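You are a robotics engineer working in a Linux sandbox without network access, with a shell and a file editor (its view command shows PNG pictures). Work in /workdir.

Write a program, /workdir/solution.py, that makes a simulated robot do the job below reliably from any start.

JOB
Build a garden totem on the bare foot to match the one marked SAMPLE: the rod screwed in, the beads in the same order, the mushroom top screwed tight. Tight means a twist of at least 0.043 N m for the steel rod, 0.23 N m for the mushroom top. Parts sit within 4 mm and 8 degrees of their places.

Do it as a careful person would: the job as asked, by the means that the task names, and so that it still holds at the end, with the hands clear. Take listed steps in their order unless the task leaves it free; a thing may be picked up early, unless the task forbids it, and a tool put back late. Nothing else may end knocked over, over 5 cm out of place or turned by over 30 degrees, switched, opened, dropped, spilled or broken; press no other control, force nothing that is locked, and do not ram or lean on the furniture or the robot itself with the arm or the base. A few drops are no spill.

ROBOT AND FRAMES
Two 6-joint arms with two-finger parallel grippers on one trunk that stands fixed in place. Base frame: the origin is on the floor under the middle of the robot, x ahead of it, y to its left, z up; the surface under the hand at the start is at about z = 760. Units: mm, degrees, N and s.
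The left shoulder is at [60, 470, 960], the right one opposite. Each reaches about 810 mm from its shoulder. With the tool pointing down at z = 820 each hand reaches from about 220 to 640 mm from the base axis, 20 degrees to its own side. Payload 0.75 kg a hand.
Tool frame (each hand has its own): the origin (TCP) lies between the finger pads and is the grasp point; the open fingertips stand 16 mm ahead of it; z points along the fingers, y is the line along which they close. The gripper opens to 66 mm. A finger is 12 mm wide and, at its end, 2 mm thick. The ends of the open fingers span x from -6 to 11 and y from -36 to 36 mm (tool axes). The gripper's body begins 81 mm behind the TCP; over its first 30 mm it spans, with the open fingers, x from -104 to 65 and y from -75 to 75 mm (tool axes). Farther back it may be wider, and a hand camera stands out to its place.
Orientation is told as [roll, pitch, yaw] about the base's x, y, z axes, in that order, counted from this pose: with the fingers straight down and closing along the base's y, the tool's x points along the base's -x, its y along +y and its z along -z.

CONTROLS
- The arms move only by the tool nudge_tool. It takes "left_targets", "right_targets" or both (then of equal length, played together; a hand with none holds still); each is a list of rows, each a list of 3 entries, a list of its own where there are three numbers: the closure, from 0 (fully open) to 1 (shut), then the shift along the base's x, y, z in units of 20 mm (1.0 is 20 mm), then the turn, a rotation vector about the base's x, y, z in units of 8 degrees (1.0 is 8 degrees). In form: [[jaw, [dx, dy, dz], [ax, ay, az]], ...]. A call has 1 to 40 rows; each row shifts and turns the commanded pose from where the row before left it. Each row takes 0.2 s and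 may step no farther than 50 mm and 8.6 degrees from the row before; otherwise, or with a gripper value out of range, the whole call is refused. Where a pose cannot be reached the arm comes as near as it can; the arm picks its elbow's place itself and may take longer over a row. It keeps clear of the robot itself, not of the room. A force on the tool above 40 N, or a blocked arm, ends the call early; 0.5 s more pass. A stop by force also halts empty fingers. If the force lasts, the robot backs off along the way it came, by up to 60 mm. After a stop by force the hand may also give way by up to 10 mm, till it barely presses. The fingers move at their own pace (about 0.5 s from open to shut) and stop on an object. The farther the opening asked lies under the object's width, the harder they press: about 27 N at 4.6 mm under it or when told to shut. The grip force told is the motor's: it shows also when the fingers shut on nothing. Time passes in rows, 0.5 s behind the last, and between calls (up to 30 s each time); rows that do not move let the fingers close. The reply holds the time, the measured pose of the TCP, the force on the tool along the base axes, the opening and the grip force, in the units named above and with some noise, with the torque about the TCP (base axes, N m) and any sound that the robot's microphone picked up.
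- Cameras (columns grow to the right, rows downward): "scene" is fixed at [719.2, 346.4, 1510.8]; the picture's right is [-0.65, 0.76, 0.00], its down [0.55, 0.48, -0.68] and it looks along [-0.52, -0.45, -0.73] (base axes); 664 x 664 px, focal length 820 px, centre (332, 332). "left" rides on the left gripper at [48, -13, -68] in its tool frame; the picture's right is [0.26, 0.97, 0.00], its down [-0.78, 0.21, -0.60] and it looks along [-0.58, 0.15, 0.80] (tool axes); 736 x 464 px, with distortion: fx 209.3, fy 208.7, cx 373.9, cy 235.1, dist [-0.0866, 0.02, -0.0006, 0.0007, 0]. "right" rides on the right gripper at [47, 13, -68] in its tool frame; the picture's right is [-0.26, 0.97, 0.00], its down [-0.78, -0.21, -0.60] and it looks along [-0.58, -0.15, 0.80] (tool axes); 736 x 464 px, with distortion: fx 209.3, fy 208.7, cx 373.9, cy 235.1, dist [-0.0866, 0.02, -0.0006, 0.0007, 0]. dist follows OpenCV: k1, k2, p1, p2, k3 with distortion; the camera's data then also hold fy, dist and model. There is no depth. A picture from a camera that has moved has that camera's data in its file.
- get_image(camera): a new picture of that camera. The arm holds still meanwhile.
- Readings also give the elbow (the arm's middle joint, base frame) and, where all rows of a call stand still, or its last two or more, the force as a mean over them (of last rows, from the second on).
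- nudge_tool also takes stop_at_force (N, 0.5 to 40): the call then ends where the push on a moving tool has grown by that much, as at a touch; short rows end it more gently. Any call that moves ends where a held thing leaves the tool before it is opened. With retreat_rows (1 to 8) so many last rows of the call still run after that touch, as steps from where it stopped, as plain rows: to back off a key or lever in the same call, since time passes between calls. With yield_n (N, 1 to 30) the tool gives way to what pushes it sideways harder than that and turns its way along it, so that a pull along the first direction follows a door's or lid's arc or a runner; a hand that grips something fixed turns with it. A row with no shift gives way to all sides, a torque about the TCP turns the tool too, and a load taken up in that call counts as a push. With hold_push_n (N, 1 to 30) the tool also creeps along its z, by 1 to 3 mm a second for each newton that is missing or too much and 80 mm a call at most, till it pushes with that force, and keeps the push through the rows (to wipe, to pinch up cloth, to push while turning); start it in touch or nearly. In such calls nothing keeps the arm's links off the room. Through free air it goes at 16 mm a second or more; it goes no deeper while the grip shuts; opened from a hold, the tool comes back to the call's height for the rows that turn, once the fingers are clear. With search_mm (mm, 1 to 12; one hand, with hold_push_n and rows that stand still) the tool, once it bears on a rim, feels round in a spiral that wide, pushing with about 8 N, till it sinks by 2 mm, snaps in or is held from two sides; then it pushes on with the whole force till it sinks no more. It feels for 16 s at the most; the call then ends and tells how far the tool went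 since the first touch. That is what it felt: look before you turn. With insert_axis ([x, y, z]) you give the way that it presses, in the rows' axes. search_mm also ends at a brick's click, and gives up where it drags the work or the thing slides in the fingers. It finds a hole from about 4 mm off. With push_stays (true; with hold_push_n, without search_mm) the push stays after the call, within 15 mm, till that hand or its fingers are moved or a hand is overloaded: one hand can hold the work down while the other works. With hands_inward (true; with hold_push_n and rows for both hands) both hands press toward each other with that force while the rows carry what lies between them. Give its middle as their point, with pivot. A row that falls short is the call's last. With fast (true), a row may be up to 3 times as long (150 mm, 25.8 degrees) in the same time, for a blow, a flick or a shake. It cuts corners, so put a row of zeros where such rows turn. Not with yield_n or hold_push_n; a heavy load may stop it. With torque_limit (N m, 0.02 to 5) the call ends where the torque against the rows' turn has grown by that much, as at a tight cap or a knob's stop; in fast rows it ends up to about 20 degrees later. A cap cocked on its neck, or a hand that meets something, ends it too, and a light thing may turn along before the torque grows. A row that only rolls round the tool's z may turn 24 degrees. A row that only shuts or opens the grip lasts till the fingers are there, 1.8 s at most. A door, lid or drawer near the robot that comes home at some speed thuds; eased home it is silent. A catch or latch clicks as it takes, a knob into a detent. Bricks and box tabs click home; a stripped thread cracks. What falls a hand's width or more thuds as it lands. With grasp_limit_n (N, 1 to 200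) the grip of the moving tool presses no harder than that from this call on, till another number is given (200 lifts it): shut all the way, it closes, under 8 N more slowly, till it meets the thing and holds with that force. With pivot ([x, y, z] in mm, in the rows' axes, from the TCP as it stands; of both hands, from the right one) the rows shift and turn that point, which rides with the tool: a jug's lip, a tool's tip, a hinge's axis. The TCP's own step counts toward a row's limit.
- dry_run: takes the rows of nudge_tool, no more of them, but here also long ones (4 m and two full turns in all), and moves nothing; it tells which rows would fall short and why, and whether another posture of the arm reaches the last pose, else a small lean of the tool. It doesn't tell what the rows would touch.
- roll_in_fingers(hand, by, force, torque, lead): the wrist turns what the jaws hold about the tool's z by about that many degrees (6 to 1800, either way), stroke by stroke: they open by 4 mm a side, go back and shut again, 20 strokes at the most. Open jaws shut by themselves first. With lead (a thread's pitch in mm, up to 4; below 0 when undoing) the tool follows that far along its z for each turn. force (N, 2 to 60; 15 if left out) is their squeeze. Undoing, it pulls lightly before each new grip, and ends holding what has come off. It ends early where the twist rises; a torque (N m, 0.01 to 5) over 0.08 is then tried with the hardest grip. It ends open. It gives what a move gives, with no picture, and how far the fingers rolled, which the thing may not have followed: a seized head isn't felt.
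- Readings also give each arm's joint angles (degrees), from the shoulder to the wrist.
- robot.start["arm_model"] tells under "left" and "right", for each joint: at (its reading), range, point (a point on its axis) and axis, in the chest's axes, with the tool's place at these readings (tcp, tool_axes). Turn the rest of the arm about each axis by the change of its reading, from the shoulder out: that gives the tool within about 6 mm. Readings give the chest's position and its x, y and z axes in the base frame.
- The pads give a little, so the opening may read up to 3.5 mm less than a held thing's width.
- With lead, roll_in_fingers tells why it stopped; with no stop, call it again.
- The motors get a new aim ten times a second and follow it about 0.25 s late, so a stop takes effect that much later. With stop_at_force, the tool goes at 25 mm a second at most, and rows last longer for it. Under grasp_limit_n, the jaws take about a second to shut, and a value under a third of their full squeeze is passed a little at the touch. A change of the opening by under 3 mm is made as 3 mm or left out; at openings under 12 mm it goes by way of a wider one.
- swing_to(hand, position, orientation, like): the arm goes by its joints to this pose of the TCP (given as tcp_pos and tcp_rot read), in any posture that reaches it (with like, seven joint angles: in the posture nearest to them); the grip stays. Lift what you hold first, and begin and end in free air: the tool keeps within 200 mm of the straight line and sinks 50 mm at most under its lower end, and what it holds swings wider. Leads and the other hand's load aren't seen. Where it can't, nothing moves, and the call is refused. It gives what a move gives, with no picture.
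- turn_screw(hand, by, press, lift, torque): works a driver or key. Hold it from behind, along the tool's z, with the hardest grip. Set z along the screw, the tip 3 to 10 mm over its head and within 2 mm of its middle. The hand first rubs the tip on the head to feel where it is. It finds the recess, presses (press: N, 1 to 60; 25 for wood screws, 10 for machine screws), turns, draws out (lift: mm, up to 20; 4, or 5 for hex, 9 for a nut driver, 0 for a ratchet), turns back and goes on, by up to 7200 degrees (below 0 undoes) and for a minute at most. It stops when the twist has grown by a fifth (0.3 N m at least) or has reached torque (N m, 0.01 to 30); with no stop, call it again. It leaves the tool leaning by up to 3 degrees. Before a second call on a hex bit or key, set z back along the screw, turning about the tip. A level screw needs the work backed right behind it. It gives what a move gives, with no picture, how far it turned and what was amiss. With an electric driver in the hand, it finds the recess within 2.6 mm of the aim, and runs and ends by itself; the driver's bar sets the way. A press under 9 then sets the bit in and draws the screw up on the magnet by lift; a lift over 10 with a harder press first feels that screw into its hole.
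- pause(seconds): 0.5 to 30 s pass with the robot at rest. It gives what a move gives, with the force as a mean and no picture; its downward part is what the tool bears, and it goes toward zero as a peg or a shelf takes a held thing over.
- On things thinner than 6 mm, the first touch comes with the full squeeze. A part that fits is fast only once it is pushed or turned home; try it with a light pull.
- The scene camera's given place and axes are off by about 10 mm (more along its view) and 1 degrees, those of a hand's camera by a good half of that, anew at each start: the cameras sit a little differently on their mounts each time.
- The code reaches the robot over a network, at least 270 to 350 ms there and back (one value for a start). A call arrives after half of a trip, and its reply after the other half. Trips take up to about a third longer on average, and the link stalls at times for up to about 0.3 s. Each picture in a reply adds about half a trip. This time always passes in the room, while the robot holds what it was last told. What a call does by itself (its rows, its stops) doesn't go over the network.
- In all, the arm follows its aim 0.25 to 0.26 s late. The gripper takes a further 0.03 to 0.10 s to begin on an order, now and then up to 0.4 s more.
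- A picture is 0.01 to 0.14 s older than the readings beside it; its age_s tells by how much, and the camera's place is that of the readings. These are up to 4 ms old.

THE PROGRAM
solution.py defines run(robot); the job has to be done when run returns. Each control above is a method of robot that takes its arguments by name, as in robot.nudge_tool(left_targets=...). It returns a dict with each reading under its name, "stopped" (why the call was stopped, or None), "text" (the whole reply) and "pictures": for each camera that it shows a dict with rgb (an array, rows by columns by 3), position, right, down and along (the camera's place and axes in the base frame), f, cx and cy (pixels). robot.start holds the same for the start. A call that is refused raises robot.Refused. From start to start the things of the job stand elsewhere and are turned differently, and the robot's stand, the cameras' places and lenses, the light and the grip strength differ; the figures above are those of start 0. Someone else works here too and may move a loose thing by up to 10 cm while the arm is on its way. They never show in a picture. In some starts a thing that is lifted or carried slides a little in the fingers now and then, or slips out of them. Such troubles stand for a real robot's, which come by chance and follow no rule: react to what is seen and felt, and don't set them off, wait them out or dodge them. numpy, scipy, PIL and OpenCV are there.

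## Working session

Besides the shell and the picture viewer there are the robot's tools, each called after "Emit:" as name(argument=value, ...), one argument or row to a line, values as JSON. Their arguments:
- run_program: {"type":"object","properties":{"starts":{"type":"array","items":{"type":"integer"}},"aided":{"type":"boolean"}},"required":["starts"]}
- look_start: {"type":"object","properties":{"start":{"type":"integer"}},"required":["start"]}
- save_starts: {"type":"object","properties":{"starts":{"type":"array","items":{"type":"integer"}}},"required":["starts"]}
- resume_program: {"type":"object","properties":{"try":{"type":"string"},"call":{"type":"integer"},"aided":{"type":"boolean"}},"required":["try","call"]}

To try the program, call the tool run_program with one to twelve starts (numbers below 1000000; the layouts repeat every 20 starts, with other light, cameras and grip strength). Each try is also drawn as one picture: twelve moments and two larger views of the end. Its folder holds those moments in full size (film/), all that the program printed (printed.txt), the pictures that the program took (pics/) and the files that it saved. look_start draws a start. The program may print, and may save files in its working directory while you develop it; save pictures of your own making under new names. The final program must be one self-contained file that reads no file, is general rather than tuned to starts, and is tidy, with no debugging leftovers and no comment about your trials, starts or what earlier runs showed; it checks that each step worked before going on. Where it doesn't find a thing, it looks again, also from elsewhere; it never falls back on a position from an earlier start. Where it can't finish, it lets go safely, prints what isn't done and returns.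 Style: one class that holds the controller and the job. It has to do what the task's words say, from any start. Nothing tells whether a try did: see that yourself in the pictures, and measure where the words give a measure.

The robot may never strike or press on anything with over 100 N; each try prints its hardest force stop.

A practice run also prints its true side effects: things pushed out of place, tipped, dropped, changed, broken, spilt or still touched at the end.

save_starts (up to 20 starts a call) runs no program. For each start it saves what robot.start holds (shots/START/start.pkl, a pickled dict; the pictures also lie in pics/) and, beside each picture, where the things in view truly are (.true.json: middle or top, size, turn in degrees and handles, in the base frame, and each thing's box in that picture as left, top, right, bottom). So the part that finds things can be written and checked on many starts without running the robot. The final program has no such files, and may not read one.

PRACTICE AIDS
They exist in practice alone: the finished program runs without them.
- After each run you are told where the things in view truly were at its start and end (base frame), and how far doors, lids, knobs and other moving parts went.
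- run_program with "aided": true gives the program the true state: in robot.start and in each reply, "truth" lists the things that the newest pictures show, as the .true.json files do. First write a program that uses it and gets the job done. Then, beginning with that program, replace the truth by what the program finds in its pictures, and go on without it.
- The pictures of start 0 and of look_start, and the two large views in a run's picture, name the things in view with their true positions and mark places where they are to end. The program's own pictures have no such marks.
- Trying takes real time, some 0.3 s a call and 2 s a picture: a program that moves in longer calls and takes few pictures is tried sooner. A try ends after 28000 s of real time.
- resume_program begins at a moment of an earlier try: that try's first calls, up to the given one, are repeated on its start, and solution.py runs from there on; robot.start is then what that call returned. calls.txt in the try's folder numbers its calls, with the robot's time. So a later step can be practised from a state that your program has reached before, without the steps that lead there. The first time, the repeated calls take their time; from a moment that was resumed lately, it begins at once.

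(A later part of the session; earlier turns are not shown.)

```bash
cd /workdir/src && sed -n 1,430p e_job.py
```

```text
# The controller and the job

MODEL_DOUBT = np.r_[np.array([1, 0.7, 0.7, 2, 1.5, 3.5]) * DEG, 25, 25, 1.5, 6 * DEG]
MODEL_DRIFT = np.r_[np.array([0.15, 0.15, 0.2, 0.6, 0.4, 0.6]) * DEG, 0.3, 0.3, 0, 0.05 * DEG]
MOUNT_DOUBT, FOOT_PLAY = np.repeat([0.3, 0.002], 3), np.array([0.7, 0.7, 0.02])
PARKING = {"left": np.array([280.0, 470, 1100]), "right": np.array([280.0, -470, 1100])}
SEARCH_SPOTS = [(-60, 130), (-60, -130), (40, 0), (-140, 0), (40, 260), (-120, 280), (60, -130), (-120, -280),
                (160, 130), (160, -100), (0, -320), (0, 400)]
BEST_LEAN, PLACING_LEANS, SETTING_LEANS = 25 * DEG, (-22 * DEG, 48 * DEG), (-46 * DEG, 60 * DEG)
GRASP_LEANS = np.array([-150, -135, -120, -105, -90, -75, -60, -40, -20, -10, 0, 10, 18, 25, 32, 40, 47,
                        60, 75, 90, 105, 120, 135, 150, 165, 180]) * DEG
SEEN, CLEARLY_SEEN, BOARD_SEEN = 0.2, 0.42, 0.33


class TotemBuilder:
    """Steers both arms by what their cameras see of the board, and builds the totem with them."""

    def __init__(self, robot):
        self.robot, self.reply = robot, robot.start
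        self.arms = [Record(hand=hand, model=np.r_[np.zeros(8), BOARD_LEVEL, 0], doubt=np.diag(MODEL_DOUBT ** 2),
                            seen=read_joints(robot.start, hand), command=None, trim=np.zeros(6),
                            opening=FULL_OPENING, mount=None, white=None, part=None, held=None, parked=False)
                     for hand in SHOULDER]
        for arm in self.arms:
            view = relative(make_view(robot.start["pictures"][arm.hand]), *read_pose(robot.start, arm.hand))
            arm.mount = find_mount(view, self.reading(arm, "grip_width"))
        self.foot = np.zeros(3)
        self.poses = {ROD.name: upright_at(HOLDER + Z * ROD_LENGTH / 2)}
        self.last_spots, self.order, self.built = {}, [], []

    # Moving

    def joints(self, arm):
        return read_joints(self.reply, arm.hand)

    def tool(self, arm):
        return true_pose(arm.hand, arm.model, self.joints(arm))

    def reading(self, arm, name):
        return np.array(self.reply[arm.hand + "_" + name], float)

    def anchor(self, arm):
        """Sets the arm's command to where the arm is, so that the command is known."""
        if arm.command is None:
            q = self.joints(arm)
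            command = q + dead_band(q)[0]
            place, axes, _ = forward(arm.hand, command)
            angles = Rotation.from_matrix(axes @ DOWN).as_euler("xyz", degrees=True)
            self.reply = self.robot.swing_to(hand=arm.hand, position=place.tolist(), orientation=angles.tolist(),
                                             like=self.reading(arm, "joint angles").tolist())
            arm.command = command

    def nudge(self, arm, steps, **options):
        jaw = float(np.clip(1 - arm.opening / FULL_OPENING, 0, 1))
        rows = [[jaw, (shift / 20).tolist(), (vector / (8 * DEG)).tolist()] for shift, vector in steps]
        for first in range(0, len(rows), 40):
            self.reply = self.robot.nudge_tool(**{arm.hand + "_targets": rows[first:first + 40]}, **options)
            cause = self.reply["stopped"]
            if cause:
                arm.command = None
                if arm.part or not ("left the tool" in cause or "torque" in cause):
                    raise RuntimeError(cause)
                return

    def send(self, arm, commands, fast=False, **options):
        """Plays joint commands as rows of tool steps."""
        poses, steps = [forward(arm.hand, q) for q in [arm.command] + commands], []
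        for (place, axes, _), (next_place, next_axes, _) in zip(poses, poses[1:]):
            shift, vector = next_place - place, turn_vector(next_axes @ axes.T)
            count = 1 + int(max(np.linalg.norm(shift) / 48, np.linalg.norm(vector) / ((25 if fast else 8.4) * DEG)))
            steps += [(shift / count, vector / count)] * count
        arm.command = commands[-1]
        self.nudge(arm, steps + [np.zeros((2, 3))], fast=fast, **options)

    def steer(self, arm, route, free=True, **options):
        """Leads the joints along a route, allowing for their sag and friction; a free move refines that."""
        self.anchor(arm)
        q = self.joints(arm)
        middle, half = dead_band(q)
        side, run, commands = np.clip((arm.command - q - middle) / half, -1, 1), np.zeros(6), []
        for step in np.diff([q] + route, axis=0):
            q = q + step
            side, run = np.clip(side + step / (0.04 * DEG), -1, 1), np.where(step * run >= 0, run + step, step)
            middle, half = dead_band(q)
            commands.append(q + middle + side * (half + arm.trim))
        self.send(arm, commands, **options)
        if free and arm.command is not None:
            if np.linalg.norm(forward(arm.hand, q)[0] - self.reading(arm, "tcp_pos")) > 12:
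                arm.command = None
                raise RuntimeError("the " + arm.hand + " arm doesn't get where it should")
            short = (q - self.joints(arm)) * (np.abs(run) > DEG)
            short /= max(1, np.abs(short).max() / (0.4 * DEG))
            arm.command = arm.command - 0.45 * short
            arm.trim = np.clip(arm.trim + 0.12 * short * np.sign(run), -0.2 * DEG, 0.3 * DEG)

    def slide(self, arm, place, axes, step=25.0, free=True):
        self.steer(arm, line_between(arm, self.tool(arm), place, axes, step), free)

    def travel(self, arm, place, axes):
        """Goes to a pose over everything on the table, with the other arm out of the way."""
        for other in self.arms:
            if other is not arm:
                self.park(other)
        arm.parked = False
        self.steer(arm, route_between(arm, self.maps(), self.load_points(arm), self.tool(arm), place, axes))

    def park(self, arm):
        if not arm.parked:
            goal = true_pose(arm.hand, arm.model, inverse(arm.hand, PARKING[arm.hand], DOWN))
            self.steer(arm, route_between(arm, self.maps(), self.load_points(arm), self.tool(arm), **vars(goal)))
            arm.parked = True

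    def settle(self, arm, place, axes, point=GRIP_POINT, leeway=0.8, tries=5):
        """Takes out what a move has left over at a point of the tool, with as few joints as will do."""
        scale = 1 / np.array([leeway, leeway, 2, 1.2 * DEG, 1.2 * DEG, 2 * DEG])
        last_way, last_q = np.zeros(6), self.joints(arm)
        for _ in range(tries):
            self.anchor(arm)
            q, tool = self.joints(arm), self.tool(arm)
            miss = scale * np.r_[place + axes @ point - posed(point, tool), turn_vector(axes @ tool.axes.T)]
            if np.linalg.norm(miss) < 1.2:
                return
            shifts, turns = about_z(-arm.model[9]) @ forward(arm.hand, q + arm.model[:6])[2].reshape(2, 3, 6)
            step = fewest_joints(np.r_[shifts + np.cross(turns.T, axes @ point).T, turns] * scale[:, None], miss)
            if not step.any():
                return
            way, (middle, half) = np.sign(step), dead_band(q)
            command = np.where(way == 0, (arm.command + q + middle) / 2, q + step + middle + way * (half + arm.trim))
            stuck = (way != 0) & (way == last_way) & (np.abs(q - last_q) < 0.06 * DEG)
            last_way, last_q = way, q
            self.send(arm, [np.where(stuck, way * np.maximum(way * command, way * arm.command + JOINT_JERK), command)])

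    def sink(self, arm, place, axes, depths):
        """Goes down from a pose to one depth after the other, till something holds the tool back."""
        for depth in depths:
            self.slide(arm, place - Z * depth, axes, free=False)
            short = self.tool(arm).place[2] - place[2] + depth
            if short > 6 or (short > 4 and self.reading(arm, "wrist_force")[2] > 12):
                return

    def set_jaws(self, arm, opening, force=FULL_GRIP):
        arm.opening = opening
        self.nudge(arm, [np.zeros((2, 3))], grasp_limit_n=force)

    def grips(self, arm, part):
        return -7 < self.reading(arm, "grip_width") - 2 * part.radius < 2.5 and self.reading(arm, "grip_width") > 3.5

    def maps(self, *without):
        return height_maps([posed(PARTS[name].bulk, pose) for name, pose in self.poses.items() if name not in without])

    def load_points(self, arm):
        points = gripper_points(self.reading(arm, "grip_width"))
        return np.r_[points, posed(arm.part.bulk, arm.held)] if arm.part else points

    # Looking

    def photograph(self, arm):
        return make_view(self.robot.get_image(camera=arm.hand)["pictures"][arm.hand])

    def carried(self, arm):
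        """The corners of the fingers and of what they hold, in the board's frame."""
        bodies = list(finger_corners(self.reading(arm, "grip_width"), -45.0))
        bodies += [posed(arm.part.bulk, arm.held)] if arm.part else []
        return [posed(corners, self.tool(arm)) for corners in bodies]

    def align(self, arm, view, model, doubt, rough):
        """The arm's model, its doubt and the view as a fit of the board corrects them, with the fit's quality."""
        def seen_with(model):
            tool = true_pose(arm.hand, model, self.joints(arm))
            return placed(view, posed(arm.mount.eye, tool), tool.axes @ arm.mount.axes)

        expected, probes = seen_with(model), [seen_with(model + step) for step in np.eye(10) * 1e-4]
        white = measure_white(expected)
        view.white = expected.white = arm.white if white is None else white
        if view.white is None:
            return Record(quality=0.0)
        effect = np.stack([np.r_[probe.eye - expected.eye, turn_vector(probe.axes @ expected.axes.T)] / 1e-4
                           for probe in probes], 1)
        view_doubt, prior = effect @ doubt @ effect.T + np.diag(MOUNT_DOUBT ** 2), np.diag(np.r_[[0] * 6, FOOT_PLAY ** 2])
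        prior[:6, :6] = view_doubt
        hiding = self.carried(arm) + [posed(PARTS[name].bulk, pose) for name, pose in self.poses.items()]
        solids = BOARD + [solid(corners, edged=False) for corners in hiding]
        state, covariance, quality = fit_board(expected, solids, search_board(expected)[0] if rough else np.zeros(6), prior)
        gain = doubt @ effect.T @ np.linalg.inv(view_doubt)
        return Record(model=model + gain @ state[:6], doubt=doubt - gain @ (view_doubt - covariance[:6, :6]) @ gain.T,
                      view=shifted(expected, state), foot=state[6:] * FLAT, quality=quality)

    def lock_on(self, arm, view, boards):
        """Tries rough poses of the board on a view and adopts the best, if the board truly shows there."""
        doubt = np.diag(MODEL_DOUBT ** 2)
        fits = [self.align(arm, view, np.r_[np.zeros(6), board], doubt, True) for board in boards]
        fit = max(fits, key=lambda fit: fit.quality)
        if fit.quality < BOARD_SEEN:
            return False
        fit = self.align(arm, view, fit.model, doubt, False)
        arm.model, arm.doubt, arm.white, arm.seen = fit.model, fit.doubt, fit.view.white, self.joints(arm)
        self.note_parts(fit.view)
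        return True

    def look(self, arm):
        """Takes a picture, corrects the arm's model by it and notes where the loose parts lie."""
        view, q = self.photograph(arm), self.joints(arm)
        doubt = arm.doubt + np.diag(MODEL_DRIFT * min(1, 0.15 + 2 * np.abs(q - arm.seen).max())) ** 2
        fit = self.align(arm, view, arm.model, doubt, False)
        if fit.quality < BOARD_SEEN:
            other = self.align(arm, view, arm.model, doubt + np.diag(MODEL_DOUBT ** 2) / 4, True)
            fit = other if other.quality > max(BOARD_SEEN, fit.quality + 0.1) else fit
        arm.model, arm.doubt, arm.white, arm.seen, self.foot = fit.model, fit.doubt, fit.view.white, q, fit.foot
        fit.view.quality, fit.view.carried = fit.quality, self.carried(arm)
        self.note_parts(fit.view, arm.part)
        return fit.view

    def note_parts(self, view, arm_part=None):
        sort_colours(view)
        view.found = {}
        for part in BEADS + [TOP]:
            if part.name not in self.built and part is not arm_part:
                known = self.poses.get(part.name)
                pose = find_resting(view, part, known)
                again = pose and known and np.linalg.norm(pose.place - known.place) < 3
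                if pose and pose.quality > CLEARLY_SEEN - 0.1 * bool(again):
                    self.poses[part.name] = view.found[part.name] = pose

    def find_board(self):
        """Lets each arm's camera find the board, from one place after another."""
        lost, known = list(self.arms), []
        for out, aside, lean in ((400, 190, 10), (470, 190, 25), (330, 260, 0), (450, 330, 20)):
            for arm in lost:
                side = np.sign(SHOULDER[arm.hand][1])
                goal = inverse(arm.hand, np.array([out, side * aside, 1100]), leaning(-side * 30 * DEG, lean * DEG))
                self.steer(arm, list(np.linspace(self.joints(arm), goal, 10)[1:]))
            views = {arm.hand: self.photograph(arm) for arm in lost}
            for arm in lost * 2:
                view = views[arm.hand]
                if arm.white is None and self.lock_on(arm, view, known or guess_board_poses(view, 3)):
                    known = [arm.model[6:]]
            lost = [arm for arm in lost if arm.white is None]
            if not lost:
                return
        raise RuntimeError("the board isn't found")

    def view_spot(self, spot, distance, lean, aside=0.0):
        """Looks at a spot from about this distance and lean, with the arm that does so best."""
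        maps, choices = self.maps(), []
        for arm in self.arms:
            points = self.load_points(arm)
            for swing, more, farther in itertools.product(np.arange(-60, 61, 20) * DEG, (0, 0.2, 0.4), (0, 60, 130)):
                axes = leaning(heading(spot - shoulder_of(arm)) + aside + swing, lean + more)
                place = spot - axes @ (arm.mount.eye + (distance + farther) * unit(Z - 0.25 * X))
                ease = ease_of(arm, maps, points, [place, place - 30 * Z], axes)
                if ease is not None:
                    choices.append((ease - abs(swing) / 2 - more - farther / 200 - 0.3 * arm.parked, arm, place, axes))
        if not choices:
            return None
        _, arm, place, axes = max(choices, key=lambda choice: choice[0])
        self.travel(arm, place, axes)
        return self.look(arm)

    def read_sample(self):
        for aside in (0, 0.6, -0.6):
            view = self.view_spot(SAMPLE + 95 * Z, 230, 40 * DEG, aside)
            self.order = view and read_order(view, SAMPLE)
            if self.order:
                return
        raise RuntimeError("the sample's beads can't be made out")

    def find(self, part):
        """Where a part lies; if that isn't known, looks for it from one place after another."""
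        near = [self.last_spots[part.name][:2]] if part.name in self.last_spots else []
        for spot in near + SEARCH_SPOTS:
            if part.name in self.poses:
                break
            self.view_spot(np.r_[spot, 0.0], 300, 5 * DEG)
        if part.name not in self.poses:
            raise RuntimeError("the " + part.name + " isn't found")
        return self.poses[part.name]

    def forget(self, part):
        self.last_spots[part.name] = self.poses.pop(part.name).place

    def look_at_foot(self, arm):
        view = self.look(arm)
        if view.quality < BOARD_SEEN:
            raise RuntimeError("the foot doesn't show where it should")
        return view

    def sight(self, view, part, expected, play, sway=0.012):
        """The pose of a part that stands on the board or the totem about where it is expected, or None."""
        if part is ROD:
            spread = np.r_[play, sway, sway, 0.001]
            pose = fit_rod(view, expected, expected.place * FLAT, spread, view.carried + ROD_SOCKETS)
        else:
            pose = find_near(view, part, expected, play)
        return pose if pose.quality > SEEN else None

    def check_hold(self, arm):
        """Looks how the part sits in the fingers; True if it sits as was thought."""
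        view, held = placed(self.look_at_foot(arm), arm.mount.eye, arm.mount.axes), arm.held
        if arm.part is ROD:
            fingers = finger_corners(self.reading(arm, "grip_width"), -45.0)
            seen = max((fit_rod(view, swung(held, angle), GRIP_POINT, np.array([1, 0.5, 1, 0.02, 0.06, 0.02]), fingers)
                        for angle in np.arange(-32, 33, 8) * DEG), key=lambda fit: fit.quality)
        else:
            seen = find_near(view, arm.part, held, np.array([2, 1, 2.0]))
        shift = np.linalg.norm(lower_end(arm.part, seen) - lower_end(arm.part, held))
        tilt = tilt_between(axis_near(arm.part, seen, held.axes[:, 2]), held.axes[:, 2])
        if seen.quality > SEEN and (tilt > 12 * DEG if arm.part is ROD else tilt > 6 * DEG or shift > 2.5):
            arm.held = seen
        return arm.held is held

    # Planning

    def seat(self, part):
        """The height of a part's middle on the finished totem."""
        if part is ROD:
            return ROD_TIP - ROD_LENGTH / 2
        if part is TOP:
            return ROD_TIP - TOP_LEAD_IN - TOP_THREAD + part.height / 2
        below = itertools.takewhile(lambda bead: bead is not part, self.order)
        return FOOT_HEIGHT + sum(bead.height for bead in below) + part.height / 2

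    def plan_placing(self, arm, part, held, maps):
        """The best tool axes that hold a part upright over the foot, with their ease; None if there are none."""
        lean, upright = upright_grip(part, held)
        if not PLACING_LEANS[0] <= lean <= PLACING_LEANS[1]:
            return None
        seat, points, choices = self.seat(part), gripper_points(opening_for(part)), []
        lowest = seat if part is ROD or part is TOP else release_height(part, held, upright, seat)
        for swing in np.arange(-105, 106, 15) * DEG:
            axes = about_z(heading(-shoulder_of(arm)) + swing) @ upright
            places = [Z * height - axes @ held.place for height in (lowest, part.entry + part.height / 2 + 20)]
            ease = ease_of(arm, maps, points, places, axes)
            if ease is not None:
                choices.append(Record(axes=axes, ease=ease - (lowest - seat) / 100))
        return max(choices, key=lambda choice: choice.ease, default=None)

    def plan_grasp(self, part, pose):
        """The best way to take a part; one that needs no second grasp, if there is one."""
        maps, totem_maps = self.maps(part.name), self.maps(part.name, *self.built)
        frame, holds = tilt_to(axis_near(part, pose, Z)), []
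        for arm, lean in itertools.product(self.arms, GRASP_LEANS):
            held = Record(place=GRIP_POINT - part.grip_level * leaning(0, lean)[2], axes=leaning(0, lean).T)
            placing, lean = self.plan_placing(arm, part, held, totem_maps), upright_grip(part, held)[0]
            worth = placing.ease if placing else -1 - 3 * abs(lean - np.clip(lean, *SETTING_LEANS))
            if lean > part.least_lean:
                holds.append((arm, held.axes.T, worth - abs(lean - BEST_LEAN) / 3 - 0.1 * arm.parked))
        for count, opening in ((72, opening_for(part)), (360, 2 * part.radius + 7)):
            points, choices = gripper_points(opening), []
            for (arm, hold, worth), way in itertools.product(holds, circle(count)):
                axes = frame @ about_z(heading(way)) @ hold
                grasp = axes[2, 2] < -np.cos(61 * DEG) and abs(axes[2, 1]) < 0.45 and grasp_with(part, pose, axes, maps)
                if grasp:
                    grasp.aloft = within_reach(arm, grasp.place + 140 * (-axes[:, 2] if part is ROD else Z), axes)
                    places = [grasp.place, grasp.place + 25 * grasp.way, grasp.aloft]
                    grasp.arm, grasp.opening, grasp.ease = arm, opening, ease_of(arm, maps, points, places, axes)
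                    if grasp.ease is not None:
                        choices.append((worth + grasp.ease - abs(axes[2, 1]) / 2 - grasp.lack / 50, grasp))
            best = max(choices, key=lambda choice: choice[0], default=(0, None))[1]
            if best and best.ease > 0:
                break
        if not best:
            raise RuntimeError("the " + part.name + " can't be reached")
        return best

    def plan_strokes(self, part):
        """The arm, and its tool axes in clockwise order, for the widest stroke about the totem's axis."""
        maps, points, choices = self.maps(*self.built), gripper_points(opening_for(part)), []
        spot = Z * (self.seat(part) + part.turning_level + 3)
        for arm, lean in itertools.product(self.arms, np.array([0, 14, 22, 30, 38, 46]) * DEG):
            def free(axes):
                q = joints_for(arm, spot - axes @ TURNING_POINT, axes)
                return in_range(q, -5 * DEG) and headroom(maps[8], arm_points(arm, q, points)).min() > 5

            swings = np.arange(56, -57, -8) if lean else np.arange(120, -121, -20)
            sweep = [leaning(heading(-shoulder_of(arm)) + swing * DEG, lean) for swing in swings]
            for run in [list(run) for passable, run in itertools.groupby(sweep, free) if passable]:
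                angle = (len(run) - 1) * (swings[0] - swings[1]) * DEG
                choices.append(Record(arm=arm, sweep=run, angle=angle, fast=not lean, worth=angle - lean / 2))
        plan = max(choices, key=lambda choice: choice.worth, default=None)
        if not plan or plan.angle < 20 * DEG:
            raise RuntimeError("there is no room to turn the " + part.name)
        return plan

    # Handling the parts

    def approach(self, part):
        """Brings the open fingers round a part, looking on the way; None if it doesn't lie as was thought."""
        pose = self.find(part)
        grasp = self.plan_grasp(part, pose)
        arm = grasp.arm
        self.set_jaws(arm, grasp.opening)
        if grasp.ease < 0.3 or part is ROD:
            self.travel(arm, grasp.aloft, grasp.axes)
            self.look(arm)
            self.slide(arm, grasp.place + 65 * grasp.way, grasp.axes, 12)
        else:
            self.travel(arm, within_reach(arm, grasp.place + 65 * grasp.way, grasp.axes), grasp.axes)
        for height in (25, 0, None):
            view = self.look(arm)
            seen = view.found.get(part.name)
            for sway in (0.012, 0.05) if part is ROD else ():
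                seen = seen or self.sight(view, part, pose, np.full(3, 0.5), sway)
            if not seen and height != 25 and (part is ROD or colour_share(view, part, pose) > 0.8):
                seen = pose
            if not seen:
                self.forget(part)
                return None
            before, after = axis_near(part, pose, Z), axis_near(part, seen, axis_near(part, pose, Z))
            if np.linalg.norm(seen.place - pose.place) > (12 if height == 25 else 5) or tilt_between(before, after) > 0.2:
                return None
            pose, grasp = seen, grasp_with(part, seen, turn(np.cross(before, after)) @ grasp.axes, self.maps(part.name))
            if not grasp:
                return None
            if height is not None:
                self.slide(arm, grasp.place + height * grasp.way, grasp.axes, 12)
            if height != 25:
                self.settle(arm, grasp.place, grasp.axes, leeway=1.0)
        grasp.arm = arm
        return grasp

    def pick_up(self, part):
        grasp = next(filter(None, (self.approach(part) for _ in range(6))), None)
        if not grasp:
            raise RuntimeError("the " + part.name + " doesn't keep still")
        arm = grasp.arm
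        self.set_jaws(arm, 0)
        if not self.grips(arm, part):
            raise RuntimeError("the grasp missed the " + part.name)
        self.forget(part)
        arm.part, arm.held = part, pinched(grasp.pose, self.tool(arm))
```

```bash
cd /workdir/src && sed -n 430,700p e_job.py
```

```text
        arm.part, arm.held = part, pinched(grasp.pose, self.tool(arm))
        self.slide(arm, grasp.place + (20 + part.hover) * grasp.way, grasp.axes, 10, free=False)
        return arm

    def let_go(self, arm, clear_at):
        """Opens the fingers where they are and lifts them to this height."""
        part, tool = arm.part, self.tool(arm)
        self.poses[part.name] = Record(place=posed(arm.held.place, tool), axes=tool.axes @ arm.held.axes)
        arm.part = None
        self.set_jaws(arm, opening_for(part))
        self.slide(arm, tool.place * FLAT + Z * clear_at, tool.axes, 15)

    def plan_setting_down(self, arm):
        """The tool's pose that stands the held part, as upright as can be, on a free and handy spot of the board."""
        part, held, maps, choices = arm.part, arm.held, self.maps(), []
        wanted, points = upright_grip(part, held)[0], gripper_points(opening_for(part))
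        shoulder = min(map(shoulder_of, self.arms), key=np.linalg.norm)
        spots = [spot for spot in box(range(-110, 41, 30), range(-90, 211, 30), (0,))
                 if np.linalg.norm(spot) > 100 and headroom(maps[14], spot + circle(8) * 18).min() >= 0]
        leans = np.unique(np.clip(np.clip(wanted, *SETTING_LEANS) + np.array([-18, -8, 0, 8, 18]) * DEG, *SETTING_LEANS))
        for spot, swing, lean in itertools.product(spots, np.arange(-120, 121, 30) * DEG, leans):
            axes = leaning(heading(spot - shoulder_of(arm)) + swing, lean)
            place = spot - axes @ held.place * FLAT + Z * (1 - (posed(part.corners, held) @ axes[2]).min())
            ease = ease_of(arm, maps, points, [place, place + 40 * Z], axes)
            if ease is not None:
                far = max(np.linalg.norm(spot - shoulder) - 580, 0)
                choices.append((ease - 3 * abs(lean - wanted) - far / 100, place, axes))
        if not choices:
            raise RuntimeError("there is no room to put the " + part.name + " down")
        return max(choices, key=lambda choice: choice[0])[1:]

    def set_down(self, arm):
        part, (place, axes) = arm.part, self.plan_setting_down(arm)
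        self.travel(arm, place + 30 * Z, axes)
        self.look(arm)
        self.slide(arm, place + 6 * Z, axes, 12)
        self.sink(arm, place + 6 * Z, axes, (3, 6))
        self.let_go(arm, place[2] + 70)
        self.forget(part)

    def bring_over_foot(self, part):
        """Takes a part and holds it upright a little over its way in; gives the arm and its tool axes."""
        arm = next((arm for arm in self.arms if arm.part is part), None)
        for _ in range(8):
            if not arm or not arm.part:
                arm = self.pick_up(part)
            plan = self.plan_placing(arm, part, arm.held, self.maps(*self.built))
            if not plan:
                self.set_down(arm)
                continue
            self.travel(arm, self.place_over(arm, plan.axes, part.hover), plan.axes)
            if self.check_hold(arm) and (part is not ROD or self.check_length(arm, plan.axes)):
                return arm, plan.axes
        raise RuntimeError("the " + part.name + " can't be held upright")

    def place_over(self, arm, axes, gap):
        """The tool's place that holds the part's lower end this far over its way in."""
        return self.foot + Z * (arm.part.entry + gap) - axes @ lower_end(arm.part, arm.held)

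    def depth_in(self, arm):
        """Looks how far the part's lower end lies under its way in."""
        self.look_at_foot(arm)
        return arm.part.entry - posed(lower_end(arm.part, arm.held), self.tool(arm))[2]

    def check_length(self, arm, axes):
        """Sets the rod on the foot beside the hole, to feel where its end is; True if it hasn't slid far."""
        place = self.place_over(arm, axes, 0) + 12 * unit(axes[:, 1] * FLAT)
        self.sink(arm, place, axes, np.r_[np.arange(-ROD.hover, 0, 4), 0, 2, 4])
        slid = -self.depth_in(arm)
        arm.held = Record(place=arm.held.place - slid * axes[2], axes=arm.held.axes)
        self.slide(arm, self.tool(arm).place + 10 * Z, axes, 5)
        return abs(slid) < 3

    def touch_down(self, arm, axes, depth):
        """Lowers the part on the totem's axis; gives how far its end got into its way in."""
        self.slide(arm, self.place_over(arm, axes, 4), axes, 8)
        self.look_at_foot(arm)
        self.settle(arm, self.place_over(arm, axes, 4), axes, lower_end(arm.part, arm.held), 0.5)
        self.sink(arm, self.place_over(arm, axes, 0), axes, np.arange(-2, depth + 1, 2))
        return self.depth_in(arm)

    def enter(self, part, depth, enough):
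        """Feeds a part's lower end into the foot or onto the rod, feeling about if it doesn't go at once."""
        arm, axes = self.bring_over_foot(part)
        held = arm.held
        for arm.held in likely_holds(part, held):
            upright = axes @ held.axes @ arm.held.axes.T
            if self.touch_down(arm, upright, depth) > enough:
                return arm, upright
            arm.held = held
            self.slide(arm, self.tool(arm).place + 20 * Z, upright, 8)
            if not self.check_hold(arm):
                break
        raise RuntimeError("the " + part.name + " doesn't go in")

    def height_on_totem(self, view, part):
        """How far over its seat a part shows on the totem; None if it doesn't show there."""
        middle = upright_at(self.foot + Z * (self.seat(part) + part.thread / 2))
        seen = view and self.sight(view, part, middle, np.array([0.7, 0.7, 4]))
        if not seen or (np.abs(seen.place - middle.place) > [4, 4, 10]).any():
            return None
        return seen.place[2] - self.seat(part)

    def confirm(self, view, part):
        if self.height_on_totem(view, part) is not None:
            self.poses[part.name] = upright_at(self.foot + Z * (self.seat(part) + part.thread))
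            self.built.append(part.name)
        return part.name in self.built

    def add(self, part):
        """Stands the rod in the foot, threads a bead or sets the top on the rod, and sees that it is there."""
        if part.name in self.last_spots and not any(arm.part for arm in self.arms):
            if self.confirm(self.view_spot(Z * self.seat(part), 190, 25 * DEG), part):
                return
            if part.name in self.poses and np.linalg.norm(self.poses[part.name].place[:2]) < 15:
                self.forget(part)
        if part is ROD:
            arm, axes = self.enter(part, ROD_LEAD_IN + 3, 1.6)
        elif part is TOP:
            arm, axes = self.enter(part, TOP_LEAD_IN + 3, 4.0)
        else:
            arm, axes = self.enter(part, 12, 8.0)
            height = release_height(part, arm.held, axes, self.seat(part))
            self.slide(arm, self.foot + Z * height - axes @ arm.held.place, axes, 8, free=False)
        self.let_go(arm, max(self.seat(part) + part.height / 2 + part.thread, ROD_TIP) + 35)
        if not self.confirm(self.look_at_foot(arm), part):
            raise RuntimeError("the " + part.name + " doesn't show on the totem")

    # Screwing

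    def sweep(self, plan, orientations, height, **options):
        """Swings the tool round the totem's axis."""
        route = [joints_for(plan.arm, self.foot + Z * height - axes @ TURNING_POINT, axes) for axes in orientations]
        self.steer(plan.arm, route, fast=plan.fast, **options)

    def stroke(self, plan, part, height, force, push, **limit):
        """Grips at this height, turns clockwise, lets go and turns back; True if the twist ended the turn."""
        arm, axes = plan.arm, plan.sweep[0]
        self.settle(arm, self.foot + Z * height - axes @ TURNING_POINT, axes, TURNING_POINT, 1.3, 3)
        self.set_jaws(arm, 0, force)
        if not self.grips(arm, part):
            raise RuntimeError("the fingers missed the " + part.name)
        self.sweep(plan, plan.sweep[1:], height - push, free=False, **limit)
        tight = "torque" in (self.reply["stopped"] or "")
        self.set_jaws(arm, min(2 * part.radius + 13, FULL_OPENING))
        reached = np.argmax([(axes * self.tool(arm).axes).sum() for axes in plan.sweep])
        self.sweep(plan, plan.sweep[max(reached - 1, 0)::-1], height)
        return tight

    def spare_thread(self, part):
        """Looks from the side how far a part still stands over its seat."""
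        for arm in self.arms:
            if arm.opening < FULL_OPENING:
                self.set_jaws(arm, FULL_OPENING)
        for aside in (0, 0.6, -0.6):
            spare = self.height_on_totem(self.view_spot(Z * (ROD_TIP - 20), 150, 40 * DEG, aside), part)
            if spare is not None:
                return float(np.clip(spare, 0, part.thread))
        raise RuntimeError("the " + part.name + " doesn't show on the totem")

    def begin_strokes(self, plan, part, height):
        """Comes down round the part and looks from both ends of a stroke, with the fingers open."""
        arm, middle = plan.arm, len(plan.sweep) // 2
        axes = plan.sweep[middle]
        self.set_jaws(arm, opening_for(part))
        self.travel(arm, within_reach(arm, self.foot + Z * (height + 55) - axes @ TURNING_POINT, axes), axes)
        self.look_at_foot(arm)
        self.slide(arm, self.foot + Z * height - axes @ TURNING_POINT, axes, 12)
        self.sweep(plan, plan.sweep[middle::-1], height)
        self.look_at_foot(arm)
        self.sweep(plan, plan.sweep[1:], height)
        self.look_at_foot(arm)
        self.sweep(plan, plan.sweep[-2::-1], height)

    def tighten_rod(self):
        """The rod's small twist drowns in the joints' friction: turns on till it shows home, then some more."""
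        plan = self.plan_strokes(ROD)
        for _ in range(4):
            spare = self.spare_thread(ROD)
            home, height = spare < 1.5, self.seat(ROD) + ROD.turning_level + spare
            self.begin_strokes(plan, ROD, height)
            for done in np.arange(0, spare + (2.5 if home else 1), PITCH * plan.angle / (2 * np.pi)):
                self.stroke(plan, ROD, height - min(done, spare), FULL_GRIP, 4 if spare - done > 3 else 1.5)
            if home:
                self.poses[ROD.name] = upright_at(self.foot + Z * self.seat(ROD))
                return
        raise RuntimeError("the rod doesn't go down its thread")

    def tighten_top(self):
        """Turns the top till the twist stops two strokes in a row; grips harder if the fingers slip before."""
        plan, spare = self.plan_strokes(TOP), self.spare_thread(TOP)
        height, force, stops = self.seat(TOP) + TOP.turning_level + spare, 19.0, 0
        self.begin_strokes(plan, TOP, height)
        for done in np.arange(0, 2 * TOP_THREAD, PITCH * plan.angle / (2 * np.pi)):
            tight = self.stroke(plan, TOP, height - min(done, spare), force, 3 if spare - done > 2 else 1.5,
                                torque_limit=1.3 * TOP_TWIST)
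            stops = stops + 1 if tight else 0
            if stops == 2:
                break
            force += done > spare + 1.5
        if self.spare_thread(TOP) > 2 or stops < 2:
            raise RuntimeError("the top doesn't screw tight")

    # The job

    def recover(self):
        """After a trouble: notes what has left the fingers, frees empty ones and lifts the hand."""
        for arm in self.arms:
            if arm.parked:
                continue
            tool = self.tool(arm)
            if arm.part and not self.grips(arm, arm.part):
                self.last_spots[arm.part.name], arm.part = tool.place, None
            if not arm.part:
                self.set_jaws(arm, FULL_OPENING)
            self.slide(arm, tool.place + Z * 30, tool.axes, 10)

    def attempt(self, step, *parts):
        """Does a step; after a trouble, makes things safe and begins it anew. False if it never works."""
        for earlier in range(6):
            try:
                if earlier:
                    self.recover()
                step(*parts)
                return True
            except (RuntimeError, self.robot.Refused) as trouble:
                print("Trouble:", trouble)
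        return False

    def withdraw(self):
        for arm in self.arms:
            if arm.part:
                self.set_down(arm)
            if arm.white is not None:
                self.park(arm)

    def steps(self):
        yield "finding the board", self.find_board
        yield "reading the sample", self.read_sample
        yield "standing the rod in the foot", self.add, ROD
        yield "screwing the rod tight", self.tighten_rod
        for bead in self.order:
            yield "threading the " + bead.name, self.add, bead
        yield "setting the top on the rod", self.add, TOP
        yield "screwing the top tight", self.tighten_top

    def build(self):
        steps = self.steps()
        for name, *step in steps:
            if not self.attempt(*step):
                print("Not done:", ", ".join([name] + [later[0] for later in steps]))
                self.attempt(self.recover)
        self.attempt(self.withdraw)


def run(robot):
    TotemBuilder(robot).build()
```

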